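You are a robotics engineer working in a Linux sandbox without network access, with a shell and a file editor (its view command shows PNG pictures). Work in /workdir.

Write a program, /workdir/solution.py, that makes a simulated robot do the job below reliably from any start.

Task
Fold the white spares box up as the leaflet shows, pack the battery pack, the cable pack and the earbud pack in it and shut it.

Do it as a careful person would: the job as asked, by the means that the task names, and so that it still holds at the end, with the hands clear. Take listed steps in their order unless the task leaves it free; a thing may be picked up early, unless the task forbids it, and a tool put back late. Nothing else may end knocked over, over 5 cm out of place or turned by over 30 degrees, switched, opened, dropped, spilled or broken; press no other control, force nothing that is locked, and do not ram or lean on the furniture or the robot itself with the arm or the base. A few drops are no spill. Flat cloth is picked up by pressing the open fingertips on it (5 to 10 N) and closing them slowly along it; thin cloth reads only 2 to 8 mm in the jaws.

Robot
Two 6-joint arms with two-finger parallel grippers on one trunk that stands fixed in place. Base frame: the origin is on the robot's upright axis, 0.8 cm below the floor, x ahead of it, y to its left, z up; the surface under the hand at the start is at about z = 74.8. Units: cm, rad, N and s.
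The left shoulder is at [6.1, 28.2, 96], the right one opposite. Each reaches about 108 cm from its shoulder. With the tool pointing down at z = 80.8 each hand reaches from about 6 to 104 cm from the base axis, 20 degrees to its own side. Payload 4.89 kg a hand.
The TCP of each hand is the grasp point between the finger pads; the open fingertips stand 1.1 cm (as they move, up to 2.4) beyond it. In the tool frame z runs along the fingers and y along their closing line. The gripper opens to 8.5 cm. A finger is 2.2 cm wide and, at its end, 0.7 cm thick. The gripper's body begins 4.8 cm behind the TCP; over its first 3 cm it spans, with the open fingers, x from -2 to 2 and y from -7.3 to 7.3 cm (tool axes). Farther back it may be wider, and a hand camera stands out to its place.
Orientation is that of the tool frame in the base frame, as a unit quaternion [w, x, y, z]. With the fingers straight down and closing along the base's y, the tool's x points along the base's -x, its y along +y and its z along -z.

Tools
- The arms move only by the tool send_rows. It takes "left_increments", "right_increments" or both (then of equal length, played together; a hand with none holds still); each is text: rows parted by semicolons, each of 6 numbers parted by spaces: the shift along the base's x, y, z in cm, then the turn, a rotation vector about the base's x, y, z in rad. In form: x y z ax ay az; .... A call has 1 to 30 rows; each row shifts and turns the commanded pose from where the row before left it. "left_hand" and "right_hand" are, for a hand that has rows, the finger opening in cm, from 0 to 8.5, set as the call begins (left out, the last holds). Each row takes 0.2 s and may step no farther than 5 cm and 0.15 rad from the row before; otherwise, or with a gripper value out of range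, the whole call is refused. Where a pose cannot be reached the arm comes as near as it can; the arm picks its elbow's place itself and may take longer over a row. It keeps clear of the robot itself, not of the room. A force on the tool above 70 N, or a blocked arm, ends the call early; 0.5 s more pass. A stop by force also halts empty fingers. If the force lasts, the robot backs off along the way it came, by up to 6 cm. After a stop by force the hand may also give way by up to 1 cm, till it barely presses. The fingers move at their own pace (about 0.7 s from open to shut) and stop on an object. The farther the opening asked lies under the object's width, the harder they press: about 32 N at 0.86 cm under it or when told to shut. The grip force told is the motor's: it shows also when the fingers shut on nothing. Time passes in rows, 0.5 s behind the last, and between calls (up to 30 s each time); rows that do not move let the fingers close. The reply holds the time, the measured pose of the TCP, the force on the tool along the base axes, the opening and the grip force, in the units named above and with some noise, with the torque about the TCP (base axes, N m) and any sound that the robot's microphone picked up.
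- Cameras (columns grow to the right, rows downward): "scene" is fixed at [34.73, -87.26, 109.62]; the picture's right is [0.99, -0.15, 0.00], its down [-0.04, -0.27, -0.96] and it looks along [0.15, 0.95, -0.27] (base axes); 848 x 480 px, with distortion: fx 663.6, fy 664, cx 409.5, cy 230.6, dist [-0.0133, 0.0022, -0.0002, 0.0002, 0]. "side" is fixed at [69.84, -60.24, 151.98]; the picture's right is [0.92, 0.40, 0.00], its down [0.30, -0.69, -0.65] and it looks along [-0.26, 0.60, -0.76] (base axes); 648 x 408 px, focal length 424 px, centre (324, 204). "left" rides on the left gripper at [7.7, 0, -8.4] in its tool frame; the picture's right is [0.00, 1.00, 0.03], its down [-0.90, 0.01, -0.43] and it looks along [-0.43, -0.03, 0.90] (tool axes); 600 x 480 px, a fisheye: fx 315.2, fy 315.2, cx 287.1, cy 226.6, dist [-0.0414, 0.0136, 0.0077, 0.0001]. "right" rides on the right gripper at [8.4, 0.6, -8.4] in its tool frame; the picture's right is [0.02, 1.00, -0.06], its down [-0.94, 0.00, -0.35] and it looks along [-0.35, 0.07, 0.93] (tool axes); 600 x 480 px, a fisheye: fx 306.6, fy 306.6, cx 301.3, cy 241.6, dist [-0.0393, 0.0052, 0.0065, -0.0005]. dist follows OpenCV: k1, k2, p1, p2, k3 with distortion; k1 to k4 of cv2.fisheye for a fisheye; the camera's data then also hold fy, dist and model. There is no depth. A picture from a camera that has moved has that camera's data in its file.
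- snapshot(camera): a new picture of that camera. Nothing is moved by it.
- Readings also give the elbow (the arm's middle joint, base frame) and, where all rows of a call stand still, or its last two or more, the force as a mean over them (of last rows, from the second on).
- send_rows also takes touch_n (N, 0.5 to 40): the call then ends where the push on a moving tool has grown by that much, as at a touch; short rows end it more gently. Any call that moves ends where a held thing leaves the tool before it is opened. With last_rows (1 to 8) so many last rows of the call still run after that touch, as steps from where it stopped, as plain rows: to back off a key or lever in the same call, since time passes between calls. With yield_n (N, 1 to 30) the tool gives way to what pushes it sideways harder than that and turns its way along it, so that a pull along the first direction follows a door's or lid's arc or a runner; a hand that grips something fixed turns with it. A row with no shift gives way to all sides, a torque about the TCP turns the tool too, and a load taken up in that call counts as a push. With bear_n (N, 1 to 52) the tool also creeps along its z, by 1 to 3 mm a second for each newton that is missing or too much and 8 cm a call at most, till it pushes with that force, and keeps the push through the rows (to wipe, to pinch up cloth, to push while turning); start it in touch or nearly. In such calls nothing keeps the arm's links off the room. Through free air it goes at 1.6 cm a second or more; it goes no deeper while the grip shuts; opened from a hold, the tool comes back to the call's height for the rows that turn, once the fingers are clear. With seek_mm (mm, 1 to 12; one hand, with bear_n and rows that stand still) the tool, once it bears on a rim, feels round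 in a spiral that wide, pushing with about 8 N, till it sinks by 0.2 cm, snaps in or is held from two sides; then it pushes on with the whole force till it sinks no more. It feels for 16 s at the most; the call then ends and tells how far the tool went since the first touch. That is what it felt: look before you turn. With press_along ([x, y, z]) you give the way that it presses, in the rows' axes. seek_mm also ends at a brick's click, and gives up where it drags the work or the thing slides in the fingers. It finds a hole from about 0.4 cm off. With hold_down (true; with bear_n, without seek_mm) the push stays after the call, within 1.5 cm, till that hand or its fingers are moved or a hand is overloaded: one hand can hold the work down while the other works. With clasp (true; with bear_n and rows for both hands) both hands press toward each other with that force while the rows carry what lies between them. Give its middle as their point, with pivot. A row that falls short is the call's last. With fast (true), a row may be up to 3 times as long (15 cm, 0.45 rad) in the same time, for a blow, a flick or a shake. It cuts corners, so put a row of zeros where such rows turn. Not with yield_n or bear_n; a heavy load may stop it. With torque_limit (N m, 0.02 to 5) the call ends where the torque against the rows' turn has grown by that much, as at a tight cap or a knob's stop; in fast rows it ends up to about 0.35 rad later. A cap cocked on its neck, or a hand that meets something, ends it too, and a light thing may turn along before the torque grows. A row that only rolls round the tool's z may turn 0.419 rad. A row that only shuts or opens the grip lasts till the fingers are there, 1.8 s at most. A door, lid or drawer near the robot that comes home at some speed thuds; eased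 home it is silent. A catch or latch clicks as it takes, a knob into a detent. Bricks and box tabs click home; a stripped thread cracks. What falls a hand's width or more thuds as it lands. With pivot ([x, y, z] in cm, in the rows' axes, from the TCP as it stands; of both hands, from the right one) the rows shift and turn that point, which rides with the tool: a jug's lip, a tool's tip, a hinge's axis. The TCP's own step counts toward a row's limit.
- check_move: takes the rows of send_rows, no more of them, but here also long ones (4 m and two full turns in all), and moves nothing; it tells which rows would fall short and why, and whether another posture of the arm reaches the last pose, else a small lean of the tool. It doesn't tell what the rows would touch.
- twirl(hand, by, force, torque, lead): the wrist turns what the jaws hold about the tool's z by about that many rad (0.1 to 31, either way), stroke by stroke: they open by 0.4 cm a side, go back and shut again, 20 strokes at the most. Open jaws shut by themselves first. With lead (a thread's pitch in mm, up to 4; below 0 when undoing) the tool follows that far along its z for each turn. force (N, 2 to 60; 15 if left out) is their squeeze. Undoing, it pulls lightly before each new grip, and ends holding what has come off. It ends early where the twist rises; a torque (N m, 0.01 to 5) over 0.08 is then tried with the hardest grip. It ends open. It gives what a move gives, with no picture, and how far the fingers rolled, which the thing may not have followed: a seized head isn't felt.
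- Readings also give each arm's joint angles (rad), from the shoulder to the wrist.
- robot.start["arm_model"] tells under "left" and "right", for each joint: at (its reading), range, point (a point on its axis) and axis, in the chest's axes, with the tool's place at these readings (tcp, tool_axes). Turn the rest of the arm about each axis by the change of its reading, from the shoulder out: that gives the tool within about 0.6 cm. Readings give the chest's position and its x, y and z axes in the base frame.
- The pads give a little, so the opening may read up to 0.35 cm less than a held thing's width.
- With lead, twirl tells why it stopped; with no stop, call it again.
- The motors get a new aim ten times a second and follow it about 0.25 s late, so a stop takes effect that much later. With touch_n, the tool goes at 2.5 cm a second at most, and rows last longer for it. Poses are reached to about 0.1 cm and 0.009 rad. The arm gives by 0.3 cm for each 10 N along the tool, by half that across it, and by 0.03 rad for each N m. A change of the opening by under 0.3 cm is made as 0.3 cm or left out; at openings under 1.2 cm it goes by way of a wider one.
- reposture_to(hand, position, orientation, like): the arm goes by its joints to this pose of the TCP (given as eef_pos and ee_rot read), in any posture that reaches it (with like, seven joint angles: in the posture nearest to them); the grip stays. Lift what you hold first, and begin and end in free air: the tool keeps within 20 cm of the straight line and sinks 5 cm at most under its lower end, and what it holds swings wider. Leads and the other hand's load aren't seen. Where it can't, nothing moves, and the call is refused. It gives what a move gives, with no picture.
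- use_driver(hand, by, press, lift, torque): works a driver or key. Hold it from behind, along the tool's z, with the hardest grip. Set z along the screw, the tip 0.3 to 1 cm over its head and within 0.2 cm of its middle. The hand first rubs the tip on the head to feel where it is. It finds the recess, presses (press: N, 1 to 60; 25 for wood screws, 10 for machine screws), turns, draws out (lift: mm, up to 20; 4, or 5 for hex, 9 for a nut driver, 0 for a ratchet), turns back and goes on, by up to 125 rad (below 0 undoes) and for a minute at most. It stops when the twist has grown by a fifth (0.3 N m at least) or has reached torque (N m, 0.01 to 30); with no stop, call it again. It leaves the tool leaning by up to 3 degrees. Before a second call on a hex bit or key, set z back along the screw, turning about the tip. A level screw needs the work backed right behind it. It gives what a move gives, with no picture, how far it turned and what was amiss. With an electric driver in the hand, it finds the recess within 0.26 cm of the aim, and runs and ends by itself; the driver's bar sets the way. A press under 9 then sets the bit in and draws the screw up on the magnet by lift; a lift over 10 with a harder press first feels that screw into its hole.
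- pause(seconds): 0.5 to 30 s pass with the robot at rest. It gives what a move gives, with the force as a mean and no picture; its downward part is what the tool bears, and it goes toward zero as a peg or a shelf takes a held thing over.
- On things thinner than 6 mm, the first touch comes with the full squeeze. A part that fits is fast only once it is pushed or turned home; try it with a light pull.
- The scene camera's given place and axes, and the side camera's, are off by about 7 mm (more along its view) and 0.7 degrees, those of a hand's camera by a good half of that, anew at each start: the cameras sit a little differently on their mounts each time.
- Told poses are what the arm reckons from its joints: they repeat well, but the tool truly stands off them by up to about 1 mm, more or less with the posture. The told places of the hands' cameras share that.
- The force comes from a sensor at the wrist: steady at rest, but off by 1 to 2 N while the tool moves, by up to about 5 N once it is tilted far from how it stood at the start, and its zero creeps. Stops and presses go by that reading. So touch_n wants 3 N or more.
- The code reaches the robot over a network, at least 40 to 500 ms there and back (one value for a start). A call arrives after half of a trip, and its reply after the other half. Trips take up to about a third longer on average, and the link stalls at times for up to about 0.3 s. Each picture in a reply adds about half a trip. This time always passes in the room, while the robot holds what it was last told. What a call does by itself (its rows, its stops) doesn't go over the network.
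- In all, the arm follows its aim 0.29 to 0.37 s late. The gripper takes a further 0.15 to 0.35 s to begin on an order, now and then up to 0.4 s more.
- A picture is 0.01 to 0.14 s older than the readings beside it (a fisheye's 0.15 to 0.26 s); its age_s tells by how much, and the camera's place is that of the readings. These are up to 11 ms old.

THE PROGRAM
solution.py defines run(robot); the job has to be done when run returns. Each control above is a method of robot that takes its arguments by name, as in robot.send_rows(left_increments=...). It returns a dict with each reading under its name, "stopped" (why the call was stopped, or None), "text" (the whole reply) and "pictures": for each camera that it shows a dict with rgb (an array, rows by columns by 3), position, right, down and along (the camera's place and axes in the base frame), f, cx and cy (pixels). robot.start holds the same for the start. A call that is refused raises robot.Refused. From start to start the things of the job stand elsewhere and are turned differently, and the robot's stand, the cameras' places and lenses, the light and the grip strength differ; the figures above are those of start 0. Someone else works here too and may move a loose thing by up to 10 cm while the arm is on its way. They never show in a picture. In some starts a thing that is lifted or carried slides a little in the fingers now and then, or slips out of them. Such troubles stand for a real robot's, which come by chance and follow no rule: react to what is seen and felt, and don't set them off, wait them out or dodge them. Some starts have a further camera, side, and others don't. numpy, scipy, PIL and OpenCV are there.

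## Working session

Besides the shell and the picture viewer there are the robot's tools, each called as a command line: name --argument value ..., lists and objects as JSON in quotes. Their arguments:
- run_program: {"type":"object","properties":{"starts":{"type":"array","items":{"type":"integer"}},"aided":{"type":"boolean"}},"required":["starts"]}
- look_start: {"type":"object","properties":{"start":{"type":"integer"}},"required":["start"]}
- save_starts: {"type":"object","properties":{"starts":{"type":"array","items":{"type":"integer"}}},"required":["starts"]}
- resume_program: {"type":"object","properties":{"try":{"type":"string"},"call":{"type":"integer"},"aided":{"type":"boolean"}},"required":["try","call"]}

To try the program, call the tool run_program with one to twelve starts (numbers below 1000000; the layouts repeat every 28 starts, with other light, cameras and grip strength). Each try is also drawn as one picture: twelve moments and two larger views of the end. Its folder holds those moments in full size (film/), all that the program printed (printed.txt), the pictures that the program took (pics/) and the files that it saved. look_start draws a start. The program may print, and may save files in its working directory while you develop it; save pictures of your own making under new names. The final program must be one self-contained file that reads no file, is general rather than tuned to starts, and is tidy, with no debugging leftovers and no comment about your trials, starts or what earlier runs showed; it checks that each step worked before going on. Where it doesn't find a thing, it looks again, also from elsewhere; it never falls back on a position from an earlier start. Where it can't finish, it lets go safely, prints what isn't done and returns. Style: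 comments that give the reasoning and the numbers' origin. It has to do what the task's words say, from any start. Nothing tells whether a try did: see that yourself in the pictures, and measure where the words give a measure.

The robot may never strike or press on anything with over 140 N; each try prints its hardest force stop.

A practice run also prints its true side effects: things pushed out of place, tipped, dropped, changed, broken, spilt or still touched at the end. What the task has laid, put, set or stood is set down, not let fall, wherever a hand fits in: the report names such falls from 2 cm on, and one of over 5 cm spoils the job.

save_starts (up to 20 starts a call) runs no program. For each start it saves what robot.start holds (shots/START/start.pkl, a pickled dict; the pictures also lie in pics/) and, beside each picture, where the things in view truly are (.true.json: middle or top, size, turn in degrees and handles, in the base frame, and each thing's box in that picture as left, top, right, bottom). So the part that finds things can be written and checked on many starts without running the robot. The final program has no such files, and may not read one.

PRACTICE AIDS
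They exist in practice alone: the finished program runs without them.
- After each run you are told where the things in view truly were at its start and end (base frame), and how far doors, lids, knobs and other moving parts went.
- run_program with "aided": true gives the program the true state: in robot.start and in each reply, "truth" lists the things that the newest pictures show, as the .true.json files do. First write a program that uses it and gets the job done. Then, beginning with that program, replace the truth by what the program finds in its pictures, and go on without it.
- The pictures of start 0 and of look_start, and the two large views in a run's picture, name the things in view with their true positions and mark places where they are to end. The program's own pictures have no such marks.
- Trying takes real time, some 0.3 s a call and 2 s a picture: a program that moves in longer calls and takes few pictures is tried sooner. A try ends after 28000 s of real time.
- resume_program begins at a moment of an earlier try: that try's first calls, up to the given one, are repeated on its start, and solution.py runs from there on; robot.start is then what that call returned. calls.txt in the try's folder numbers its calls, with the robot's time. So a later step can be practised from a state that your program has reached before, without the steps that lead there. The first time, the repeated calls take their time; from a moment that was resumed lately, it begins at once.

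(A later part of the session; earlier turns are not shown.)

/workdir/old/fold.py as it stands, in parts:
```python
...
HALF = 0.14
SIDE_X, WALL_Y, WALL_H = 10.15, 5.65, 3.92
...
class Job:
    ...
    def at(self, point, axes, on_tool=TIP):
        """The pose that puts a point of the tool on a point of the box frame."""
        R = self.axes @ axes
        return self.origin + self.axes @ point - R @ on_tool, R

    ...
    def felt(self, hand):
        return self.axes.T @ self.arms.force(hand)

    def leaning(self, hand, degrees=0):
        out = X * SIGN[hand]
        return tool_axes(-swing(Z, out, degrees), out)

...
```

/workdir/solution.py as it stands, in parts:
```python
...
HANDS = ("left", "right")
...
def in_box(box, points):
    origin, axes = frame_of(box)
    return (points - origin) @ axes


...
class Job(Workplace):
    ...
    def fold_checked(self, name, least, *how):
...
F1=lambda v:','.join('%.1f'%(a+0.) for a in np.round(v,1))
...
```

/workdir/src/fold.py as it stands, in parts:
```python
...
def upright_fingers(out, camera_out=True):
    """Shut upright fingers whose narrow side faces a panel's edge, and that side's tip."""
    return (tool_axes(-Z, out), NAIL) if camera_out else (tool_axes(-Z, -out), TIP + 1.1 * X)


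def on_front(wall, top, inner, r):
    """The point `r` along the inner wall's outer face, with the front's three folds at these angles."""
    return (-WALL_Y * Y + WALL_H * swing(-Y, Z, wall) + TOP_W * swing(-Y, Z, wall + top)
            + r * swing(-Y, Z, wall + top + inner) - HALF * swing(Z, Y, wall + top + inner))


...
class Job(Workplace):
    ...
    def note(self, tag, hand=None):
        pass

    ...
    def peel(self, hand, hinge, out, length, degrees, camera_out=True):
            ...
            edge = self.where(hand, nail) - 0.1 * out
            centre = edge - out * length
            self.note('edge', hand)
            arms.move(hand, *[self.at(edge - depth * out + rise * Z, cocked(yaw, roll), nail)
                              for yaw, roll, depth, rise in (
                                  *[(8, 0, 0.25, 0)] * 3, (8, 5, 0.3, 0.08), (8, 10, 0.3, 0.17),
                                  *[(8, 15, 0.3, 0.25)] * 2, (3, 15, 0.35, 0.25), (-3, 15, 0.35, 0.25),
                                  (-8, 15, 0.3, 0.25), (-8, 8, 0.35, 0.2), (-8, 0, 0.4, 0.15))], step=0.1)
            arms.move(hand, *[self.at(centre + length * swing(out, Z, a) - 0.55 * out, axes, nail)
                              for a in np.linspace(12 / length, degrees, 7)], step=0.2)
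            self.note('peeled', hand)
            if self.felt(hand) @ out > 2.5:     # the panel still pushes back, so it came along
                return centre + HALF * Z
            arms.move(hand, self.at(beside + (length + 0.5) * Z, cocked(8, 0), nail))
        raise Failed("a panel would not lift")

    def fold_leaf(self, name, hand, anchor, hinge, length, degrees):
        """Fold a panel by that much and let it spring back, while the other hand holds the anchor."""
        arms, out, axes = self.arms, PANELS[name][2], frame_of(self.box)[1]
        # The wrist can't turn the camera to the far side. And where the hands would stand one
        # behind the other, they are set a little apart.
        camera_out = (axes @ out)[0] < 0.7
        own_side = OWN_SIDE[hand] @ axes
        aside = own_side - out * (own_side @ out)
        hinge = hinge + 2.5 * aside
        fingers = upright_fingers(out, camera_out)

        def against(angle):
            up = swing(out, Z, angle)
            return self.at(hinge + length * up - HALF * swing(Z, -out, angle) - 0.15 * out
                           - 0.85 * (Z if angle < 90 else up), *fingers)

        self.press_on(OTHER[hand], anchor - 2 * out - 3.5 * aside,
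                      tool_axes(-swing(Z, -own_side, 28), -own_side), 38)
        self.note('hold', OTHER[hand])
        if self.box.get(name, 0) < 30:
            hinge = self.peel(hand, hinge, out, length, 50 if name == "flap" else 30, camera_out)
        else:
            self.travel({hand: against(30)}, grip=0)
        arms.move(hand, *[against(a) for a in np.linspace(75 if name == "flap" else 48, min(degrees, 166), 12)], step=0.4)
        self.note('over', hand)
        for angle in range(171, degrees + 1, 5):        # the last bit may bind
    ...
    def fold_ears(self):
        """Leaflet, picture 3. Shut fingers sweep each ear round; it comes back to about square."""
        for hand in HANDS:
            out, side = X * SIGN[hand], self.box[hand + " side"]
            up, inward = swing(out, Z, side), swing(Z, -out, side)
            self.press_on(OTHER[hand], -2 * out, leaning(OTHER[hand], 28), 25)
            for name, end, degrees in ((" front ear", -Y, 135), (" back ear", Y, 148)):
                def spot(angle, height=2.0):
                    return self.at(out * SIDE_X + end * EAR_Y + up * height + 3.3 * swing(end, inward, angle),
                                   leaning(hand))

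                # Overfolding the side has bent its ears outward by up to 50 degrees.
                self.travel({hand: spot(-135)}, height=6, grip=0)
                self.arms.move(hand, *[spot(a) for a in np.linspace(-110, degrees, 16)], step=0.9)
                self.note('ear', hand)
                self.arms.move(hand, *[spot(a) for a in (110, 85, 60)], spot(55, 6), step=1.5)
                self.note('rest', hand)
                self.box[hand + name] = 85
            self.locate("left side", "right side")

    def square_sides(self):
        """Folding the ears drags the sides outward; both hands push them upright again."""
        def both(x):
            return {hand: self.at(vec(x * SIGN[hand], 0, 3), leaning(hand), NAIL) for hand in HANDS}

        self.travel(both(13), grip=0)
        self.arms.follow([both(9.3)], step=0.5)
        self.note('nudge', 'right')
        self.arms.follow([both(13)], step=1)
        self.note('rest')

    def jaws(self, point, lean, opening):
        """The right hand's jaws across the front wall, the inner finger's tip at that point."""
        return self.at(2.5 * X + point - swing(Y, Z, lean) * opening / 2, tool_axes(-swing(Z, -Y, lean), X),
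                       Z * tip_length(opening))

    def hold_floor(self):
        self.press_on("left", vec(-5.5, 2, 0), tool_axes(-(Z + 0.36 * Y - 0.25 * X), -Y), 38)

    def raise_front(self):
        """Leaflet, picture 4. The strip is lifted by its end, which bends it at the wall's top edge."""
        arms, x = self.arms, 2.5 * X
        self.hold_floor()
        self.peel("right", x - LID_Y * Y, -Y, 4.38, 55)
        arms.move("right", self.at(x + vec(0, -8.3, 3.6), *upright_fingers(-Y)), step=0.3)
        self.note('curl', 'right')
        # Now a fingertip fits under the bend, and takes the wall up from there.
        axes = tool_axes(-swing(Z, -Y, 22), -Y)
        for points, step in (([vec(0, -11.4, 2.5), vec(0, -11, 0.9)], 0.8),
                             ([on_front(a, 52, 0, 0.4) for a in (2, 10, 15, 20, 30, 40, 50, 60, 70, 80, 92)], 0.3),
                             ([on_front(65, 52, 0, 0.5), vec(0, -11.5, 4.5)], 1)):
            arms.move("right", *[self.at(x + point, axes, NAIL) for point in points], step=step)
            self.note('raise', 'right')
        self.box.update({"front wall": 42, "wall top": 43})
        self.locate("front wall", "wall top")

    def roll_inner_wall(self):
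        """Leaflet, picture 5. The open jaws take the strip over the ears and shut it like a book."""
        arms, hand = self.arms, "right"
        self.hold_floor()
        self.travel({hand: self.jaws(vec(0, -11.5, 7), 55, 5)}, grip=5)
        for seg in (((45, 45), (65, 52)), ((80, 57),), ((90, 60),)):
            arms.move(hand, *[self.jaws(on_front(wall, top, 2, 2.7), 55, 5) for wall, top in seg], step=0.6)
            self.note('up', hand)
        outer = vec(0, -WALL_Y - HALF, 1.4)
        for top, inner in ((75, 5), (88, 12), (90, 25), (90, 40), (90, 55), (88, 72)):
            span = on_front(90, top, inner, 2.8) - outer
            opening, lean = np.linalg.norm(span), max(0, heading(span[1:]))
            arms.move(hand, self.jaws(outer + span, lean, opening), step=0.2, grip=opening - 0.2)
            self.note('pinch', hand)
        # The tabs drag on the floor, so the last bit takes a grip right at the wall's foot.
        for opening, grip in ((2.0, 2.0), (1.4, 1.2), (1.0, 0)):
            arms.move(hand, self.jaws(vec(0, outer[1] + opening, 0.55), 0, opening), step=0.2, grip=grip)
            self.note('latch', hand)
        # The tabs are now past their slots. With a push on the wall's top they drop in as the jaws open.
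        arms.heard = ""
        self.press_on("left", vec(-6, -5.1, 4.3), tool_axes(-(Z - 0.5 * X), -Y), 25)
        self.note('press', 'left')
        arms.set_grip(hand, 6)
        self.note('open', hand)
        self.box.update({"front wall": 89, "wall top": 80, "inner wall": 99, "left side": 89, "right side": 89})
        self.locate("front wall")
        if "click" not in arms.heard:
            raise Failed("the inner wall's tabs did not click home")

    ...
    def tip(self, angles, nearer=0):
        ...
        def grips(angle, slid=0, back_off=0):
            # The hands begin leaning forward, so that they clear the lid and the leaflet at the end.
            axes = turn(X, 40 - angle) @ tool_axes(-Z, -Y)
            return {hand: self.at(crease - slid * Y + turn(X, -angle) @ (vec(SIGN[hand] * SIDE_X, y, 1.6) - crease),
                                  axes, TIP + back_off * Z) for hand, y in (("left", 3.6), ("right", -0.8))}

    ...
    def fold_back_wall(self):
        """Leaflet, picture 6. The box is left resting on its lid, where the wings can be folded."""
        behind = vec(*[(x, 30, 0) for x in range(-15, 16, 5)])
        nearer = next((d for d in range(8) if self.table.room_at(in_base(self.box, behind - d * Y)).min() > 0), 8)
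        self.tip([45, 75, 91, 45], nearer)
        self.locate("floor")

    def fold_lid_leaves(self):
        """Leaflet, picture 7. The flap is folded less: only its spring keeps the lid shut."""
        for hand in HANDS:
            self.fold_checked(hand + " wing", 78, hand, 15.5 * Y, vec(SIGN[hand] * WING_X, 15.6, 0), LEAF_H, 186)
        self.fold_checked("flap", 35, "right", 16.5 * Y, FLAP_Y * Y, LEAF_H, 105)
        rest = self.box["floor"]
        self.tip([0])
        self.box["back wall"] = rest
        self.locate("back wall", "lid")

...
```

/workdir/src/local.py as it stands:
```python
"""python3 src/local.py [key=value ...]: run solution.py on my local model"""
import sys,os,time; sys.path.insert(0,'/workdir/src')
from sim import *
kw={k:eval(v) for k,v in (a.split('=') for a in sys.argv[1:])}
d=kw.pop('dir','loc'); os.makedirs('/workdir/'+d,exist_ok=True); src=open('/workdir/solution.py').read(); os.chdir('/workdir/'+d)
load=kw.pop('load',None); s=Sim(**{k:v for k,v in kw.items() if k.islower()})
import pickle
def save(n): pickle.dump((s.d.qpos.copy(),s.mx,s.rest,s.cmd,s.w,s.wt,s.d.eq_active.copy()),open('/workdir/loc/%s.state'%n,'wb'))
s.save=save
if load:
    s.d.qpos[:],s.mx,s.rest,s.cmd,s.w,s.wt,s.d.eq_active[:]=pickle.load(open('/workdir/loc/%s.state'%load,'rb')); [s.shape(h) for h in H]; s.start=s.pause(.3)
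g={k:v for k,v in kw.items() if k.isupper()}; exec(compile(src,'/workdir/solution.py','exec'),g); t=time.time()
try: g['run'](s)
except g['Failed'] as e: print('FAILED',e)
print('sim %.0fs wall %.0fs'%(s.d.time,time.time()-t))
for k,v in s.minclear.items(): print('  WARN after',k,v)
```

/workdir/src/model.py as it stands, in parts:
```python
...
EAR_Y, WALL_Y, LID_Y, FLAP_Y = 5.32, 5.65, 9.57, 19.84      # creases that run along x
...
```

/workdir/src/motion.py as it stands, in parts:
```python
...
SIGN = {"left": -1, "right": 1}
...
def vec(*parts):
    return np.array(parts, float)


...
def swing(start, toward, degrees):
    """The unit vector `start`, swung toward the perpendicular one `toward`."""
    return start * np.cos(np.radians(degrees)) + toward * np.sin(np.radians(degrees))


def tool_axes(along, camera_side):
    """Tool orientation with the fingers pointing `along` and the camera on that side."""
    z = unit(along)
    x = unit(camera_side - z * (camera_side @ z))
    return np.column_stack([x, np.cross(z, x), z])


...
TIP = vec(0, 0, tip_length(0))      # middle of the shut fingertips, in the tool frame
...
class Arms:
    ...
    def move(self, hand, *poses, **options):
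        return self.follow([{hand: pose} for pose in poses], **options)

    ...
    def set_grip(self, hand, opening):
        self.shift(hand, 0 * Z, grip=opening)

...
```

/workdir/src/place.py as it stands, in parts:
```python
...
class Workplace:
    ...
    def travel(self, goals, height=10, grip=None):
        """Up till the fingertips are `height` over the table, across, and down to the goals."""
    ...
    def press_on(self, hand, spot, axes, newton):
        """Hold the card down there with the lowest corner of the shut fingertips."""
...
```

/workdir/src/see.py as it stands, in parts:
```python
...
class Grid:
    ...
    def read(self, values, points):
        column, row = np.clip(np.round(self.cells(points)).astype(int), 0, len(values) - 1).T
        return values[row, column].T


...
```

```bash
cd /workdir && sed -i 's/def spot(angle, height=2.0):/def spot(angle, height=0.9):/; s/up \* height + 3.3 \* swing(end, inward, angle)/up * height + 3.5 * swing(end, inward, angle)/' src/fold.py && python3 - <<'E'
import re
s=open('src/fold.py').read()
s=s.replace("""            out, side = X * SIGN[hand], self.box[hand + " side"]
            up, inward = swing(out, Z, side), swing(Z, -out, side)
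""","""            out = X * SIGN[hand]
""").replace("up * height + 3.5 * swing(end, inward, angle)","height * Z + 3.5 * swing(end, -out, angle)")
open('src/fold.py','w').write(s)
E
./mk loc/state1.pkl; time python3 src/local.py "load='1'" | awk '!s[$5$6$7]++'; ./ll loc/log.txt 2
```

```text
FAILED the card is not under the holding hand
sim 144s wall 30s
  WARN after ('141 latch', 'hands') (0.9, ('left link12', 'right plug'))
77 ear l(-7.7,-2.9,0.9) F(1,-1,0) rs=88 rfe=-15 rbe=-15 ls=84 lfe=157 lbe=-15 box=0.0,0.0,0.0/-85/0 
78 rest l(-7.3,-7.3,6.0) F(0,0,0) ls=88 lfe=87 
81 ear l(-8.3,2.4,0.9) F(1,1,0) ls=84 lbe=168 
82 rest l(-7.3,7.3,6.0) F(0,0,0) ls=88 lbe=98 
85 look  
92 ear r(7.7,-2.9,0.9) F(-1,-1,0) rs=84 rfe=157 
93 rest r(7.3,-7.3,6.0) F(0,0,0) rs=88 rfe=87 
96 ear r(8.3,2.4,0.9) F(-1,0,0) rs=83 rbe=168 
97 rest r(7.3,7.3,6.0) F(0,0,0) rs=88 rbe=97 
100 look  
== 2 fold_ears done, call 100, 64 s
102 nudge r(11.3,0.0,3.0) F(28,0,1) rs=92 ls=92 JAM {'front wall|left front ear', 'floor|right front ear', 'front wall|right front ear', 'floor|left f
103 rest rs=88 ls=88 
== 3 square_sides done, call 103, 69 s
116 peeled r(2.6,-13.0,3.6) F(2,-12,5) fw=7 wt=28 iw=24 box=0.0,0.2,0.0/-84/0 
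117 curl r(2.5,-9.5,3.6) F(-1,-5,2) wt=88 iw=15 
118 raise r(2.5,-12.0,0.5) F(0,-1,0) fw=1 wt=47 iw=7 
120 raise r(2.5,-5.8,4.3) F(0,-3,3) fw=6 wt=108 iw=16 
121 raise r(2.5,-12.5,4.1) F(0,0,0) fw=1 wt=53 iw=6 
124 look box=0.0,0.0,0.0/-84/0 
== 4 raise_front done, call 124, 116 s
130 up r(2.5,-7.4,4.6) F(0,-6,2) w5.01 fw=7 wt=96 iw=12 
131 up r(2.5,-5.5,4.3) F(0,-6,4) w5.00 fw=3 wt=136 iw=14 
132 up r(2.5,-4.3,3.7) F(0,-5,6) w4.99 fw=1 wt=151 rfe=103 lfe=103 
133 pinch r(2.5,-4.0,3.2) F(1,-1,5) w4.63 iw=16 
134 pinch r(2.5,-4.0,2.6) F(-1,1,5) w4.01 rfe=98 lfe=98 
135 pinch r(2.5,-4.1,2.2) F(1,-1,5) w3.51 wt=148 rfe=95 lfe=95 
136 pinch r(2.5,-4.2,1.9) F(0,1,5) w2.96  
137 pinch r(2.5,-4.5,1.7) F(0,1,4) w2.35  
138 pinch r(2.5,-4.8,1.5) F(0,1,5) w1.71  
139 latch r(2.5,-4.8,0.8) F(1,0,7) w2.00 wt=156 rfe=110 lfe=110 
140 latch r(2.5,-5.0,0.7) F(0,2,6) w1.19 iw=18 
141 latch r(2.5,-5.2,0.7) F(0,3,6)  
real	0m31.037s
user	0m31.009s
sys	0m0.080s
```

```bash
cd /workdir && python3 - <<'E'
s=open('src/fold.py').read()
a=s.index("        # Now a fingertip fits under the bend"); b=s.index('        self.box.update({"front wall": 42')
s=s[:a]+'''        # Now the strip stands steeply enough for the jaws, which lead the wall up by it.
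        def by_strip(wall, lean=0):
            axes = tool_axes(-swing(Z, Y, lean), X)
            return self.at(x + on_front(wall, 90 + lean - wall, 0, 0.6), axes, TIP - HALF * np.sign(axes[1, 1]) * Y)

        arms.move("right", self.at(x + vec(0, -12.5, 4), *upright_fingers(-Y)), step=1)
        self.note('back', 'right')
        self.travel({"right": self.jaws(vec(0, -7, 1.9), 0, 6.5)}, height=6, grip=6.5)
        arms.move("right", by_strip(0), step=0.2, grip=0)
        self.note('grip', 'right')
        for seg in ((10, 20, 30), (45, 60), (75, 90), (70, 50)):
            arms.move("right", *[by_strip(wall, wall / 4.5) for wall in seg], step=0.4)
            self.note('raise', 'right')
        arms.set_grip("right", 5)
        self.note('open', 'right')
'''+s[b:]
a=s.index("    def square_sides"); b=s.index("    def jaws")
s=s[:a]+'''    def square_sides(self):
        pass

'''+s[b:]
open('src/fold.py','w').write(s)
E
./mk loc/state2.pkl; time python3 src/local.py "load='2'" | awk '!s[$5$6$7]++'; ./ll loc/log.txt 2
```

```text
FAILED the inner wall's tabs did not click home
sim 82s wall 15s
  WARN after ('118 raise', 'force') (np.float64(-46.82), 'left')
  WARN after ('141 latch', 'hands') (0.88, ('left link12', 'right plug'))
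  WARN after ('147 press', 'hands') (0.92, ('left link12', 'right plug'))
== 3 square_sides done, call 100, 0 s
111 peeled r(2.6,-13.0,3.6) F(3,-12,5) fw=7 wt=28 iw=24 box=0.0,0.2,0.0/-84/0 
112 curl r(2.5,-9.5,3.6) F(0,-5,2) wt=88 iw=15 
113 back r(2.5,-13.6,4.0) F(0,0,0) fw=0 wt=42 iw=6 
116 grip r(2.5,-9.6,1.3) F(-2,-2,2) w0.26 fw=2 wt=74 iw=13 box=0.0,0.1,0.0/-85/0 
117 raise r(2.5,-8.9,3.1) F(-1,-2,-6) w0.25 fw=29 wt=59 iw=9 
118 raise r(2.5,-7.4,4.5) F(-2,-4,-4) w0.25 fw=58 wt=41 iw=5 
119 raise r(2.5,-5.4,5.2) F(2,-6,4) w0.25 fw=84 wt=28 iw=-1 rfe=89 lfe=89 box=0.0,0.1,0.0/-84/0 
120 raise r(2.5,-8.0,4.3) F(2,-3,3) w0.26 fw=47 wt=48 iw=6 rfe=87 lfe=87 box=0.0,0.1,0.0/-85/0 
121 open r(2.5,-7.8,4.6) F(0,0,0) w5.00 fw=40 wt=42 
124 look box=0.0,0.0,0.0/-85/0 
== 4 raise_front done, call 124, 48 s
130 up r(2.5,-7.3,4.6) F(1,-1,2) w5.00 fw=56 wt=59 iw=10 box=0.0,0.0,0.0/-84/0 
131 up r(2.5,-5.5,4.3) F(4,-5,5) w5.04 fw=64 wt=67 iw=12 
132 up r(2.6,-4.8,4.0) F(9,-22,16) w5.12 fw=68 box=0.0,0.1,0.0/-84/0 
133 pinch r(2.5,-4.0,3.1) F(2,-2,4) w4.66 fw=79 wt=78 iw=14 box=0.0,0.3,0.0/-83/0 
134 pinch r(2.6,-4.0,2.6) F(3,0,5) w4.03 fw=82 wt=91 iw=16 rfe=89 lfe=89 
135 pinch r(2.6,-4.0,2.3) F(2,4,8) w3.54 fw=85 wt=96 iw=20 rs=90 ls=90 JAM {'inner wall|left front ear', 'inner wall|right front ear'} 
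136 pinch r(2.6,-4.1,2.1) F(3,5,10) w3.00 fw=87 wt=98 iw=30 JAM {'inner wall|left front ear', 'inner wall|right front ear'} 
137 pinch r(2.6,-4.3,1.7) F(5,7,7) w2.39 iw=47 JAM {'wall top|left front ear', 'wall top|right front ear'} 
138 pinch r(2.5,-4.7,1.5) F(-3,-1,2) w1.74 iw=65 
139 latch r(2.5,-4.6,0.7) F(1,5,4) w2.02 box=0.0,0.2,0.0/-83/0 
140 latch r(2.5,-5.1,0.5) F(0,0,0) w1.20 fw=90 wt=80 iw=100 ls=88 sound: a click
141 latch r(2.5,-5.1,0.6) F(0,7,1) w0.94 rs=88 
147 press l(-5.4,-5.1,4.4) F(0,0,24) box=0.2,0.0,0.0/-85/0 
148 open r(2.5,-5.3,1.1) F(0,0,0) w6.00  
151 look box=0.0,0.0,0.0/-85/0 
151 FAILED the inner wall's tabs did not click home  
real	0m15.972s
user	0m16.104s
sys	0m0.045s
```

```bash
cd /workdir && ls old; grep -n "def " old/fold.py | head -30; sed -n '/def roll/,/def [a-z_]*(self/p' old/fold.py | head -50; ./lg 023 | cut -c1-130
```

```text
aid.py
e1.py
e2.py
e3.py
e4.py
e5.py
fold.py
job0.py
lib0.py
main.py
ov.py
x0.py
x1.py
x2.py
10:def facing(out):
14:def chain(fw,wt,iw,r=3.7):
20:    def __init__(self, robot):
24:    def note(self, tag, hand=None):
27:    def at(self, point, axes, on_tool=TIP):
32:    def where(self, hand, on_tool=TIP):
36:    def felt(self, hand):
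39:    def leaning(self, hand, degrees=0):
43:    def clear(self, *hands, height=10):
51:    def hold(self, hand, x, y, lean=28, newton=38, height=10):
60:    def peel(self, hand, hinge, out, length, degrees=30, bite=0.55):
85:    def against(self, hinge, out, length, degrees, low=0.9):
91:    def fold_side(self, hand):
100:    def fold_ears(self, hand, side=86):
112:    def walls(self):
117:    def hold2(j,hand,x,y,R,newton=38,z=0):
122:    def nudge(j):
127:    def front(j):
146:    def jaw(j,p,lean,w):
150:    def latch(j):
157:    def leaf(j,hand,hinge,out,length,degrees):
163:    def lid(j,bw,la,r,x=0):
0 start lbe=79 ls=77 iw=2 wt=43 lfe=78 fw=41 rfe=79 rbe=79 box=0.0,0.0,0.0/-106/0 
2 up r(2.5,-6.4,3.9) F(2.2,-3.1,1.9) w4.48 ls=76 iw=4 wt=67 lfe=85 fw=74 rfe=84 rs=76 
3 up r(2.5,-4.9,3.1) F(2.4,-2.0,6.0) w4.54 ls=80 iw=7 wt=72 lfe=110 fw=88 rfe=109 rs=81 
4 pinch r(2.4,-4.2,2.9) F(4.5,-5.7,13.8) w4.03 ls=87 iw=10 wt=80 lfe=117 fw=92 rfe=115 rs=87 box=0.0,0.1,0.0/-106/0 
5 pinch r(2.4,-4.3,3.0) F(5.1,-5.8,19.6) w3.58 ls=89 iw=11 wt=81 lfe=118 rfe=116 rs=88 
6 pinch r(2.4,-4.3,3.1) F(6.6,-4.5,28.2) w3.07 ls=90 iw=13 wt=82 lfe=119 rs=90 
8 pinch r(2.4,-4.3,3.1) F(6.1,1.9,32.2) w2.91 ls=92 iw=19 lfe=118 rs=92 
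9 pinch r(2.4,-4.3,3.2) F(7.4,4.1,35.3) w2.85 iw=23 wt=80 lfe=116 rfe=115 
10 pinch r(2.4,-4.3,3.2) F(6.0,10.2,36.7) w2.75 iw=34 wt=74 lfe=114 rfe=113 
11 pinch r(2.4,-5.2,1.9) F(1.6,-0.7,11.3) w1.34 ls=88 iw=93 wt=76 lfe=89 fw=89 rfe=90 rs=88 
12 hard r(2.4,-5.2,1.9) F(1.5,-1.2,12.2) w1.25 iw=100 wt=72 rfe=89 
14 open r(2.5,-5.3,2.4) F(-0.2,-0.3,-0.6) w6.02 ls=80 iw=58 wt=46 lfe=80 fw=53 rfe=80 rs=81 
16 end box=-0.1,0.0,0.0/-106/0 
85 228.1 s snapshot
```

```bash
cd /workdir && sed -n 146,156p old/fold.py; ./lg 024 | cut -c1-130 | head -8; ./lg 025 | cut -c1-130 | head -12
```

```text
    def jaw(j,p,lean,w):
        R=tool_axes(-swing(Z,-Y,lean),X)
        return j.at(2.5*X+p-swing(Y,Z,lean)*w/2,R,Z*tip_length(w))

    def latch(j):
        arms=j.arms; hand='right'
        for w,g in ((2.0,2.0),(1.4,1.2),(1.,0)):
            arms.move(hand,j.jaw(vec(0,-5.79+w,.55),0,w),step=.2,grip=g); j.note('latch',hand)
        print([l for l in arms.reply['text'].split('\n') if not l.startswith(('left','right','chest'))])
        arms.set_grip(hand,6); j.note('open',hand); j.clear(*HANDS)

1 latch r(2.6,-5.0,0.1) F(-0.3,-2.3,4.5) w2.11 wt=77 iw=86 fw=88 lbe=79 ls=88 rfe=90 lfe=90 rs=88 rbe=79 box=0.0,0.0,0.0/-106/0 
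2 latch r(2.6,-5.2,0.1) F(0.4,-0.2,3.6) w1.57 wt=72 iw=99 fw=90 
3 latch r(2.6,-5.4,0.2) F(2.4,-2.1,5.4) w0.93 wt=70 iw=110 
4 open r(2.6,-5.4,0.8) F(-0.4,-0.2,-0.6) w6.02 wt=46 iw=60 fw=53 ls=80 rfe=80 lfe=80 rs=81 
7 front  
86 231.8 s snapshot
0 start r(2.5,-5.5,0.2) F(2.4,-2.1,5.4) w0.93 iw=110 fw=90 wt=70 lbe=79 ls=88 rs=88 rbe=79 box=0.0,0.0,0.0/-106/0 
1 loose r(2.6,-5.4,0.2) F(-0.6,1.9,0.0) w1.34 iw=106 fw=89 wt=69 
2 lift r(2.6,-5.4,0.8) F(-1.1,3.4,-2.4) w1.34  
3 shut r(2.6,-5.4,0.8) F(2.7,-1.3,-0.8) w0.93 iw=110 fw=90 wt=70 
4 down r(2.6,-5.4,0.8) F(5.1,-2.6,2.6) w0.93 iw=111 
5 down r(2.5,-5.4,0.8) F(5.8,-1.3,9.8) w0.93 iw=110 
6 down r(2.5,-5.4,0.8) F(4.3,-2.9,15.8) w0.93  
12 press l(-4.5,-5.0,4.5) F(1.7,-5.7,24.5) iw=108 
13 open r(2.5,-5.4,1.3) F(-0.1,-0.8,-0.6) w5.95 iw=98 fw=91 wt=81 heard: click, click
16 free fw=89 
26 peeled l(-13.4,15.6,1.5) F(-10.2,-0.2,3.1) llw=34 
27 over l(-8.9,15.6,1.5) F(-2.8,-1.7,2.6) llw=144 
```

```bash
cd /workdir && python3 - <<'E'
s=open('src/fold.py').read()
a=s.index("        self.travel({hand: self.jaws(vec(0, -11.5, 7), 55, 5)}, grip=5)"); b=s.index("            opening, lean = np.linalg.norm(span)")
s=s[:a]+'''        self.travel({hand: self.jaws(vec(0, -11.5, 7), 55, 4.3)}, grip=4.3)
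        arms.move(hand, *[self.jaws(on_front(wall, 45, 2, 2.5), 55, 4.3) for wall in (45, 60, 75, 90)], step=0.6)
        self.note('up', hand)
        for top, inner, height in ((65, 3, 2.4), (80, 7, 2.1), (88, 14, 1.8), (90, 26, 1.5), (90, 40, 1.4),
                                   (90, 55, 1.4), (88, 72, 1.4)):
            outer = vec(0, -WALL_Y - HALF, height)
            span = on_front(90, top, inner, 2.8) - outer
'''+s[b:]
s=s.replace('''        arms.heard = ""
        self.press_on("left", vec(-6''','''        self.press_on("left", vec(-6''').replace('''        self.hold_floor()
        self.travel({hand: self.jaws(vec(0, -11.5''','''        self.hold_floor()
        arms.heard = ""
        self.travel({hand: self.jaws(vec(0, -11.5''')
s=s.replace("self.at(2.5 * X + point","self.at(3 * X + point").replace("arms, x = self.arms, 2.5 * X","arms, x = self.arms, 3 * X")
open('src/fold.py','w').write(s)
E
./mk loc/state4.pkl; time python3 src/local.py "load='4'" | awk '!s[$5$6$7]++'; ./ll loc/log.txt 5
```

```text
flap: a panel would not lift
FAILED the flap does not stay up
sim 312s wall 44s
  WARN after ('140 latch', 'hands') (1.38, ('left link12', 'right plug'))
  WARN after ('146 press', 'hands') (1.42, ('left link12', 'right plug'))
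  WARN after ('150 look', 'touch wall top') (0, 'right link00')
  WARN after ('205 hold', 'hands') (1.36, ('left link02', 'right link02'))
  WARN after ('210 edge', 'hands') (1.33, ('left link02', 'right link02'))
  WARN after ('212 peeled', 'hands') (1.26, ('left link02', 'right link02'))
  WARN after ('217 edge', 'hands') (1.23, ('left link02', 'right link02'))
  WARN after ('219 peeled', 'hands') (1.11, ('left link02', 'right link02'))
  WARN after ('224 edge', 'hands') (1.08, ('left link02', 'right link02'))
  WARN after ('248 peeled', 'hands') (1.39, ('left link02', 'right link02'))
  WARN after ('253 edge', 'hands') (1.37, ('left link02', 'right link02'))
130 up r(3.0,-4.8,4.5) F(-2,-6,-1) w4.31 fw=84 wt=49 iw=7 rs=88 rfe=89 rbe=97 ls=88 lfe=89 lbe=98 box=0.0,0.0,0.0/-84/0 
131 pinch r(3.0,-4.2,4.0) F(1,-4,4) w4.26 fw=89 wt=60 iw=10 
132 pinch r(3.0,-4.0,3.3) F(2,-2,5) w4.04 wt=74 iw=12 
133 pinch r(3.0,-4.0,2.8) F(-3,-3,3) w3.78 wt=86 iw=15 
134 pinch r(3.1,-4.1,2.3) F(2,0,7) w3.46 wt=97 rs=90 ls=90 box=0.0,0.1,0.0/-84/0 
135 pinch r(3.1,-4.2,2.1) F(2,2,11) w3.00 fw=91 wt=100 iw=24 box=0.1,0.1,0.0/-84/0 JAM {'wall top|left front ear', 'wall top|right front ear'} 
136 pinch r(3.1,-4.5,1.8) F(2,2,11) w2.40 iw=42 JAM {'wall top|left front ear', 'wall top|right front ear'} 
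137 pinch r(3.0,-4.8,1.6) F(1,2,9) w1.75 iw=61 JAM {'wall top|left front ear', 'wall top|right front ear'} 
138 latch r(3.0,-4.7,0.7) F(1,5,4) w2.02 iw=63 
139 latch r(3.0,-5.1,0.5) F(0,0,0) w1.20 wt=80 iw=100 rs=88 ls=88 sound: a click
140 latch r(3.0,-5.2,0.6) F(0,5,1) w0.93  
146 press l(-5.4,-5.1,4.4) F(0,0,24) box=0.2,0.0,0.0/-85/0 
147 open r(3.0,-5.3,1.1) F(0,0,0) w6.00  
150 look box=0.0,0.0,0.0/-85/0 
== 5 roll_inner_wall done, call 150, 35 s
153 grip r(10.2,-1.1,2.2) F(0,-9,24) w0.26 rs=90 ls=90 box=0.0,0.3,0.0/-84/0 
154 tip r(10.2,-3.8,5.9) F(-3,0,7) w0.26 bw=36 box=0.0,-4.0,3.3/-84/36 
155 tip r(10.1,-0.5,7.2) F(0,0,21) w0.26 bw=65 box=0.0,-1.9,5.1/-84/64 
156 tip r(10.1,1.6,7.2) F(-1,7,27) w0.27 bw=81 box=0.0,-0.5,5.6/-83/81 
157 tip r(10.2,-3.8,5.7) F(1,0,0) w0.26 bw=35 box=0.0,-4.0,3.3/-84/35 
158 open r(10.1,-3.8,5.8) F(0,0,0) w3.00 box=0.0,-4.1,3.2/-84/35 
161 look rs=88 box=0.0,1.0,3.2/-84/35 
== 6 fold_back_wall done, call 161, 59 s
172 peeled l(-13.2,15.9,1.5) F(-11,0,3) llw=38 box=0.1,1.0,3.2/-84/35 
173 over l(-8.6,15.9,0.8) F(-1,0,3) llw=163 
174 over l(-8.6,15.9,0.6) F(-1,0,3) llw=168 
175 over l(-8.5,15.9,0.4) F(-1,0,3) llw=173 
176 over l(-8.5,15.9,0.2) F(0,0,3) llw=178 
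177 over l(-8.5,15.9,0.2) F(-1,0,9)  
178 rest l(-12.1,15.9,1.9) F(0,0,0) llw=106 
181 look box=0.0,1.0,3.2/-84/35 
192 peeled r(13.2,15.3,1.5) F(11,-1,3) rlw=38 box=-0.1,1.0,3.2/-84/35 
193 over r(8.6,15.3,0.8) F(1,0,3) rlw=163 
194 over r(8.5,15.3,0.6) F(1,0,3) rlw=168 
195 over r(8.5,15.3,0.4) F(1,0,3) rlw=173 
196 over r(8.4,15.3,0.2) F(0,0,3) rlw=178 
197 over r(8.4,15.3,0.2) F(0,0,9)  
198 rest r(12.1,15.3,1.9) F(0,0,0) rlw=106 
201 look ls=88 box=0.0,1.0,3.2/-84/35 
212 peeled r(2.5,22.3,2.2) F(0,0,0) lf=4 box=-0.1,0.8,3.2/-84/35 
219 peeled r(2.5,22.0,2.2) F(0,0,0) box=-0.3,0.5,3.2/-85/35 
226 peeled r(2.5,21.7,2.2) F(0,0,0) box=-0.6,0.3,3.2/-86/35 
230 look box=0.0,1.0,3.2/-86/35 
241 peeled r(2.5,22.3,2.2) F(0,0,0) box=-0.1,0.7,3.2/-87/35 
248 peeled r(2.5,22.0,2.2) F(0,0,0) box=-0.3,0.5,3.2/-88/35 
255 peeled r(2.5,21.7,2.2) F(0,0,0) box=-0.6,0.3,3.2/-89/35 
259 look box=0.0,1.0,3.2/-89/35 
270 peeled r(2.5,22.3,2.2) F(0,0,0) box=-0.1,0.7,3.2/-90/35 
277 peeled r(2.5,22.0,2.2) F(0,0,0) box=-0.3,0.5,3.2/-90/35 
284 peeled r(2.5,21.7,2.2) F(0,0,0) box=-0.6,0.3,3.2/-92/35 
288 look box=0.0,1.0,3.2/-92/35 
288 FAILED the flap does not stay up  
real	0m44.963s
user	0m44.923s
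sys	0m0.131s
```

```bash
cd /workdir && grep -E "peel|hold|edge" runs/026*/log.txt runs/027*/log.txt | cut -c20-150; python3 - <<'E'
s=open('src/fold.py').read()
s=s.replace("        aside = own_side - out * (own_side @ out)\n","        aside = (own_side - out * (own_side @ out)) * (0.2 if name == 'flap' else 1)\n")
s=s.replace("tool_axes(-swing(Z, -own_side, 28), -own_side), 38)","tool_axes(-swing(Z, -own_side, 33), -own_side), 44)")
s=s.replace('"right", 16.5 * Y, FLAP_Y','"right", 16 * Y, FLAP_Y').replace('(("left", 3.6), ("right", -0.8))','(("left", 3.9), ("right", 0.3))')
open('src/fold.py','w').write(s)
E
./mk loc/state5.pkl; time python3 src/local.py "load='5'" | awk '!s[$5$6$7]++'; ./ll loc/log.txt 6 99 "hold|edge|over [lr].-?8"
```

```text
.txt:9 hold l(0.1,11.5,0.3) F(-1.9,-5.2,36.6) wt=79 fw=89 box=0.0,0.0,0.0/-95/0 
.txt:14 edge r(-0.2,24.1,-0.1) F(-0.8,0.0,-0.4) O(-2,-5,39)  
.txt:16 peeled r(0.1,22.6,2.5) F(-0.4,8.5,3.2) O(-2,-5,39) lf=59 
.txt:26 hold l(0.1,0.5,0.5) F(-0.9,-9.7,37.8)  
.txt:37 hold l(-3.5,-5.5,4.1) F(0.9,-1.7,24.8) fw=90 
.txt:47 hold l(-3.5,-5.4,4.1) F(1.0,-1.9,25.4) box=0.0,0.0,0.0/-95/0 
.txt:3 hold l(0.1,11.5,0.3) F(-1.8,-5.0,37.4) rs=88 rbe=79 wt=79 llw=92 iw=100 fw=89 rlw=92 lbe=79 ls=88 box=0.0,0.0,0.0/-95/0 
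.txt:8 edge r(-0.2,24.0,-0.1) F(-0.7,0.5,0.0) O(-1,-5,39)  
.txt:10 peeled r(0.1,22.5,2.4) F(-0.6,8.0,3.0) O(-1,-5,39) lf=60 
.txt:19 hold l(-0.0,0.5,0.4) F(-1.4,-9.1,38.3)  
.txt:30 hold l(-4.5,-5.7,4.1) F(0.7,-2.0,27.8) fw=90 
.txt:39 hold l(-4.5,-5.6,4.1) F(1.8,-2.3,29.3) box=0.0,0.0,0.0/-95/0 
FAILED the flap does not stay up
sim 191s wall 27s
  WARN after ('205 hold', 'hands') (0.1, ('left plug', 'right cam'))
  WARN after ('210 edge', 'hands') (-0.01, ('left plug', 'right cam'))
  WARN after ('210 edge', 'touch right cam') (0, 'left plug')
  WARN after ('210 edge', 'touch left plug') (0, 'right cam')
  WARN after ('212 peeled', 'hands') (-0.0, ('left link02', 'right link02'))
  WARN after ('212 peeled', 'touch right link02') (0, 'left link02')
  WARN after ('212 peeled', 'touch left link02') (0, 'right link02')
  WARN after ('226 edge', 'force') (np.float64(-47.38), 'left')
  WARN after ('242 edge', 'force') (np.float64(-49.82), 'left')
153 grip r(10.2,0.3,1.6) F(11,-5,0) w0.27 fw=90 wt=80 iw=100 rs=90 rfe=89 rbe=97 ls=90 lfe=89 lbe=98 box=0.0,0.0,0.0/-85/0 
154 tip r(10.2,-3.0,4.9) F(2,0,-1) w0.26 bw=40 l=2 box=0.0,-4.3,4.0/-84/42 
155 tip r(10.2,-0.2,5.6) F(11,-1,7) w0.27 bw=70 l=0 box=0.0,-1.8,5.3/-84/70 
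156 tip r(10.2,1.3,5.5) F(1,-1,6) w0.27 bw=86 box=0.0,-0.3,5.6/-84/86 
157 tip r(10.2,-3.0,4.9) F(-4,1,-1) w0.27 bw=40 box=0.0,-4.2,3.8/-84/40 
158 open r(10.2,-3.0,5.0) F(0,0,0) w3.00 bw=38 box=0.0,-4.4,3.5/-84/38 
161 look rs=88 box=0.0,1.2,3.5/-84/38 
== 6 fold_back_wall done, call 161, 24 s
172 peeled l(-13.3,15.8,1.5) F(-11,0,3) llw=38 box=0.1,1.2,3.5/-84/38 
178 rest l(-12.1,15.9,1.9) F(0,0,0) llw=106 
181 look box=0.0,1.2,3.5/-84/38 
192 peeled r(13.2,15.3,1.5) F(11,-1,3) rlw=38 box=-0.1,1.2,3.5/-84/38 
198 rest r(12.1,15.3,1.9) F(0,0,0) rlw=106 
201 look box=0.0,1.2,3.5/-84/38 
212 peeled r(0.7,22.3,2.1) F(9,3,-4) lf=4 box=0.0,1.0,3.5/-84/38 
213 over r(0.6,21.1,2.2) F(6,31,0)  
214 rest r(0.6,23.4,0.5) F(7,-2,3)  
217 look box=0.0,1.2,3.5/-84/38 
228 peeled r(0.8,22.4,2.1) F(13,5,-6) lf=6 box=0.0,1.0,3.5/-84/38 
229 over r(0.7,21.2,2.2) F(10,31,-1)  
230 rest r(0.7,23.4,0.6) F(11,-3,4)  
233 look box=0.0,1.2,3.5/-84/38 
244 peeled r(0.8,22.4,2.0) F(14,5,-7) box=0.0,1.0,3.5/-84/38 
245 over r(0.7,21.2,2.1) F(11,32,-2) lf=8 
246 rest r(0.7,23.4,0.6) F(12,-3,5) box=-0.1,1.0,3.5/-84/38 
249 look box=0.0,1.2,3.5/-83/38 
249 FAILED the flap does not stay up  
real	0m27.721s
user	0m27.817s
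sys	0m0.068s
```

```bash
cd /workdir && python3 - <<'E'
s=open('src/fold.py').read()
s=s.replace("(0.2 if name == 'flap' else 1)","(0.5 if name == 'flap' else 1)")
s=s.replace("tool_axes(-swing(Z, -own_side, 33), -own_side), 44)","tool_axes(-swing(Z, -own_side, 40 if name == 'flap' else 30), -own_side), 42)")
s=s.replace('"right", 16 * Y, FLAP_Y','"right", 15 * Y, FLAP_Y').replace("[45, 75, 91, 45]","[45, 75, 93, 47]")
open('src/fold.py','w').write(s)
E
./mk loc/state6.pkl; time python3 src/local.py "load='6'" | awk '!s[$5$6$7]++'; ./ll loc/log.txt 7 99 "hold|edge|over [lr].-?8|lw=" | cut -c1-140
```

```text
flap: a panel would not lift
FAILED the flap does not stay up
sim 252s wall 41s
  WARN after ('201 look', 'table') (0.74, 'left cam')
  WARN after ('210 edge', 'table') (0.72, 'left cam')
  WARN after ('210 edge', 'hands') (1.19, ('left plug', 'right cam'))
  WARN after ('217 edge', 'table') (0.71, 'left cam')
  WARN after ('217 edge', 'hands') (1.21, ('left plug', 'right cam'))
  WARN after ('224 edge', 'hands') (1.23, ('left plug', 'right cam'))
  WARN after ('224 edge', 'force') (np.float64(-48.86), 'left')
  WARN after ('239 edge', 'hands') (1.24, ('left plug', 'right cam'))
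  WARN after ('239 edge', 'force') (np.float64(-47.95), 'left')
  WARN after ('246 edge', 'force') (np.float64(-48.29), 'left')
  WARN after ('253 edge', 'hands') (1.25, ('left plug', 'right cam'))
  WARN after ('253 edge', 'force') (np.float64(-45.07), 'left')
  WARN after ('268 edge', 'hands') (1.26, ('left plug', 'right cam'))
  WARN after ('275 edge', 'force') (np.float64(-45.42), 'left')
  WARN after ('282 edge', 'hands') (1.27, ('left plug', 'right cam'))
  WARN after ('282 edge', 'force') (np.float64(-48.45), 'left')
181 look box=0.0,1.2,3.5/-84/38 
201 look box=0.0,1.2,3.5/-84/38 
212 peeled r(1.2,22.3,2.2) F(0,0,0) lf=5 box=0.0,1.0,3.5/-84/38 
219 peeled r(1.2,22.1,2.2) F(0,0,0) box=-0.1,0.9,3.5/-84/38 
226 peeled r(1.2,22.0,2.2) F(0,0,0) lf=7 box=-0.1,0.7,3.5/-85/38 
230 look box=0.0,1.2,3.5/-85/38 
241 peeled r(1.2,22.3,2.2) F(0,0,0) box=0.0,1.0,3.5/-85/38 
248 peeled r(1.2,22.1,2.2) F(0,0,0) box=-0.1,0.8,3.5/-86/38 
255 peeled r(1.2,21.9,2.2) F(0,0,0) box=-0.2,0.7,3.5/-86/38 
259 look box=0.0,1.2,3.5/-86/38 
270 peeled r(1.2,22.3,2.2) F(0,0,0) box=-0.1,1.0,3.5/-86/38 
277 peeled r(1.2,22.1,2.2) F(0,0,0) box=-0.1,0.9,3.5/-87/38 
284 peeled r(1.2,22.0,2.2) F(0,0,0) box=-0.2,0.7,3.5/-87/38 
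288 look box=0.0,1.2,3.5/-87/38 
288 FAILED the flap does not stay up  
real	0m41.477s
user	0m41.594s
sys	0m0.052s
```

```bash
cd /workdir && python3 - <<'E'
s=open('src/fold.py').read()
s=s.replace('''            arms.move(hand, *[self.at(centre + length * swing(out, Z, a) - 0.55 * out, axes, nail)
                              for a in np.linspace(12 / length, degrees, 7)], step=0.2)
''','''            arc = [centre + length * swing(out, Z, a) for a in np.linspace(12 / length, degrees, 7)]
            bite = 0.5
            for _ in range(2):      # the blank creeps away under the push, so that is topped up
                arms.move(hand, self.at(arc[0] - bite * out, axes, nail), step=0.2)
                self.note('bite %.2f' % bite, hand)
                bite += np.clip((16 - self.felt(hand) @ out) * arms.GIVE, -0.2, 0.2)
            arms.move(hand, *[self.at(point - bite * out, axes, nail) for point in arc], step=0.2)
''')
s=s.replace('''        aside = (own_side - out * (own_side @ out)) * (0.5 if name == 'flap' else 1)
''','''        aside = (own_side - out * (own_side @ out)) * (0.8 if name == 'flap' else 1)
''').replace("40 if name == 'flap' else 30","33")
open('src/fold.py','w').write(s)
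E
sed -i 's/^        for hand in HANDS:\n            self.fold_checked(hand + " wing"//' src/fold.py
./mk loc/state6.pkl; time python3 src/local.py "load='6'" | awk '!s[$5$6$7]++'; ./ll loc/log.txt 7 99 "hold|edge|over [lr].-?8|lw=" | cut -c1-140 | head -60
```

```text
flap: a panel would not lift
FAILED the flap does not stay up
sim 265s wall 48s
  WARN after ('261 bite 0.64', 'force') (np.float64(-46.63), 'left')
  WARN after ('270 bite 0.57', 'force') (np.float64(-46.79), 'left')
  WARN after ('296 bite 0.58', 'force') (np.float64(-47.28), 'left')
  WARN after ('305 bite 0.58', 'force') (np.float64(-47.36), 'left')
173 bite 0.52 l(-13.8,15.8,0.1) F(-16,-1,-1)  
183 look box=0.0,1.2,3.5/-84/38 
195 bite 0.52 r(13.8,15.3,0.1) F(16,-1,-1)  
205 look box=0.0,1.2,3.5/-84/38 
216 bite 0.50 r(2.0,23.8,0.0) F(1,13,-3) lf=7 box=0.0,1.1,3.5/-84/38 
217 bite 0.58 r(2.0,23.8,0.0) F(1,15,-3) box=0.0,1.0,3.5/-84/38 
218 peeled r(2.0,22.2,2.2) F(0,0,0) lf=4 box=-0.1,0.9,3.5/-84/38 
225 bite 0.50 r(2.0,23.6,0.0) F(2,12,-2) lf=13 box=-0.1,0.9,3.5/-84/38 
226 bite 0.62 r(2.0,23.6,0.1) F(2,17,-1)  
227 peeled r(2.0,22.0,2.2) F(0,0,0) lf=5 box=-0.2,0.8,3.5/-85/38 
234 bite 0.50 r(2.0,23.4,0.1) F(2,14,-1) lf=13 box=-0.3,0.7,3.5/-85/38 
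235 bite 0.57 r(2.0,23.4,0.1) F(2,16,-1)  
236 peeled r(2.0,21.8,2.2) F(0,0,0) lf=6 box=-0.4,0.6,3.5/-86/38 
240 look box=0.0,1.2,3.5/-86/38 
251 bite 0.50 r(2.0,23.8,0.1) F(2,13,-1) lf=14 box=0.0,1.1,3.5/-86/38 
252 bite 0.59 r(2.0,23.8,0.1) F(2,16,-1)  
253 peeled r(2.0,22.2,2.2) F(0,0,0) lf=6 box=-0.1,0.9,3.5/-87/38 
260 bite 0.50 r(2.0,23.6,0.1) F(2,11,-2) lf=14 box=-0.1,0.9,3.5/-87/38 
261 bite 0.64 r(2.0,23.5,0.1) F(2,17,-1) box=-0.2,0.9,3.5/-87/38 
262 peeled r(2.0,22.0,2.2) F(0,0,0) lf=6 box=-0.3,0.8,3.5/-88/38 
269 bite 0.50 r(2.0,23.4,0.1) F(2,14,-1) lf=14 box=-0.3,0.7,3.5/-88/38 
270 bite 0.57 r(2.0,23.3,0.1) F(2,15,-1)  
271 peeled r(2.0,21.8,2.2) F(0,0,0) lf=6 box=-0.4,0.6,3.5/-88/38 
275 look box=0.0,1.2,3.5/-88/38 
286 bite 0.50 r(2.1,23.8,0.1) F(2,13,-1) lf=15 box=0.0,1.1,3.5/-88/38 
287 bite 0.60 r(2.0,23.8,0.1) F(2,15,-1)  
288 peeled r(2.0,22.2,2.2) F(0,0,0) lf=6 box=-0.1,0.9,3.5/-89/38 
295 bite 0.50 r(2.1,23.5,0.1) F(2,13,-1) lf=15 box=-0.2,0.9,3.5/-89/38 
296 bite 0.58 r(2.0,23.5,0.1) F(2,16,-1)  
297 peeled r(2.0,22.0,2.2) F(0,0,0) lf=6 box=-0.3,0.8,3.5/-90/38 
304 bite 0.50 r(2.1,23.4,0.1) F(2,13,-1) lf=15 box=-0.3,0.7,3.5/-90/38 
305 bite 0.58 r(2.0,23.3,0.1) F(2,16,-1)  
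306 peeled r(2.0,21.8,2.2) F(0,0,0) lf=6 box=-0.4,0.6,3.5/-91/38 
310 look box=0.0,1.2,3.5/-91/38 
310 FAILED the flap does not stay up  
real	0m48.321s
user	0m48.315s
sys	0m0.080s
```

```bash
cd /workdir && ./mk loc/state6.pkl && python3 - <<'E'
s=open('solution.py').read()
s=s.replace("            arms.move(hand, *[self.at(point - bite * out, axes, nail) for point in arc], step=0.2)\n","""            for point in arc:
                arms.move(hand, self.at(point - bite * out, axes, nail), step=0.2); self.note('arc %s'%[(self.raw.m.geom(c.geom[0]).name,self.raw.m.geom(c.geom[1]).name,F1(in_box(self.box,c.pos*100))) for c in self.raw.d.contact if 'right pad' in self.raw.m.geom(c.geom[0]).name+self.raw.m.geom(c.geom[1]).name][:1],hand)
            raise SystemExit
""").replace('''        for hand in HANDS:
            self.fold_checked(hand + " wing"''','''        for hand in ():
            self.fold_checked(hand + " wing"''')
open('solution.py','w').write(s)
E
python3 src/local.py "load='6'"; cat loc/log.txt | cut -c1-170
```

```text
165 hold l(-1.9,12.9,0.7) F(0,0,39) fw=90 wt=80 iw=100 bw=38 rs=88 rfe=89 rbe=97 ls=89 lfe=89 lbe=97 box=0.0,1.2,3.5/-84/38 
170 edge r(1.8,24.0,-0.1) F(0,0,0) O(0,0,39)  
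172 bite 0.50 r(2.0,23.8,0.0) F(1,15,-3) O(0,-2,40) lf=7 box=0.0,1.1,3.5/-84/38 
173 bite 0.54 r(2.0,23.8,0.0) F(2,16,-3) O(0,-2,40)  
174 arc [('right pad0', 'lid flap', '1.4,22.7,0.2')] r(2.0,23.8,0.0) F(2,16,-3) O(0,-2,39) box=-0.1,1.1,3.5/-84/38 
175 arc [('right pad0', 'lid flap', '1.4,22.7,0.5')] r(2.0,23.8,0.4) F(2,15,-4) O(0,-3,40) lf=13 
176 arc [('right pad0', 'lid flap', '1.4,22.5,0.9')] r(2.0,23.6,0.8) F(2,15,-4) O(0,-3,40) lf=21 box=-0.1,1.0,3.5/-84/38 
177 arc [('right pad0', 'lid flap', '1.4,22.4,1.3')] r(2.0,23.5,1.2) F(2,14,-3) O(2,-3,42) lf=29 
178 arc [('right pad0', 'lid flap', '1.4,22.1,1.7')] r(2.0,23.2,1.6) F(2,13,-1) O(-1,-4,37) lf=38 
179 arc [('right pad0', 'lid flap', '1.4,21.8,2.1')] r(2.0,22.9,2.0) F(1,12,1) O(1,-3,41) lf=47 
180 arc [('right pad0', 'lid flap', '1.4,21.4,2.4')] r(2.0,22.5,2.3) F(1,9,0) O(-2,-4,36) lf=56 
```

```bash
cd /workdir && python3 - <<'E'
s=open('solution.py').read()
s=s.replace("            raise SystemExit\n","            if degrees==50: raise SystemExit\n").replace('for hand in ():','for hand in HANDS:')
open('solution.py','w').write(s)
E
python3 src/local.py "load='6'"; tail -11 loc/log.txt | cut -c1-170
```

```text
221 hold l(-1.9,12.9,0.7) F(0,0,40)  
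226 edge r(1.8,24.0,-0.1) F(0,0,0) O(0,0,40)  
228 bite 0.50 r(2.0,23.8,0.0) F(1,13,-3) O(1,-3,41) lf=7 box=0.0,1.1,3.5/-84/38 
229 bite 0.58 r(2.0,23.8,0.0) F(1,15,-3) O(0,-3,40) box=0.0,1.0,3.5/-84/38 
230 arc [('right pad0', 'lid flap', '1.4,22.7,0.2')] r(2.0,23.8,0.0) F(1,16,-3) O(1,-5,38)  
231 arc [('right pad0', 'lid flap', '1.4,22.6,0.5')] r(2.0,23.7,0.4) F(1,15,-4) O(1,-5,41) lf=13 box=-0.1,1.0,3.5/-84/38 
232 arc [('right pad0', 'lid flap', '1.4,22.5,0.8')] r(2.0,23.6,0.8) F(1,15,-3) O(1,-6,39) lf=19 box=-0.1,0.9,3.5/-84/38 
233 arc [] r(2.0,23.0,1.3) F(0,0,0) O(3,-6,43) lf=4 
234 arc [] r(2.0,22.8,1.6) F(0,0,0) O(0,-5,41)  
235 arc [] r(2.0,22.5,1.9) F(0,0,0) O(2,-5,41)  
236 arc [] r(2.0,22.2,2.2) F(0,0,0) O(-1,-4,36)  
```

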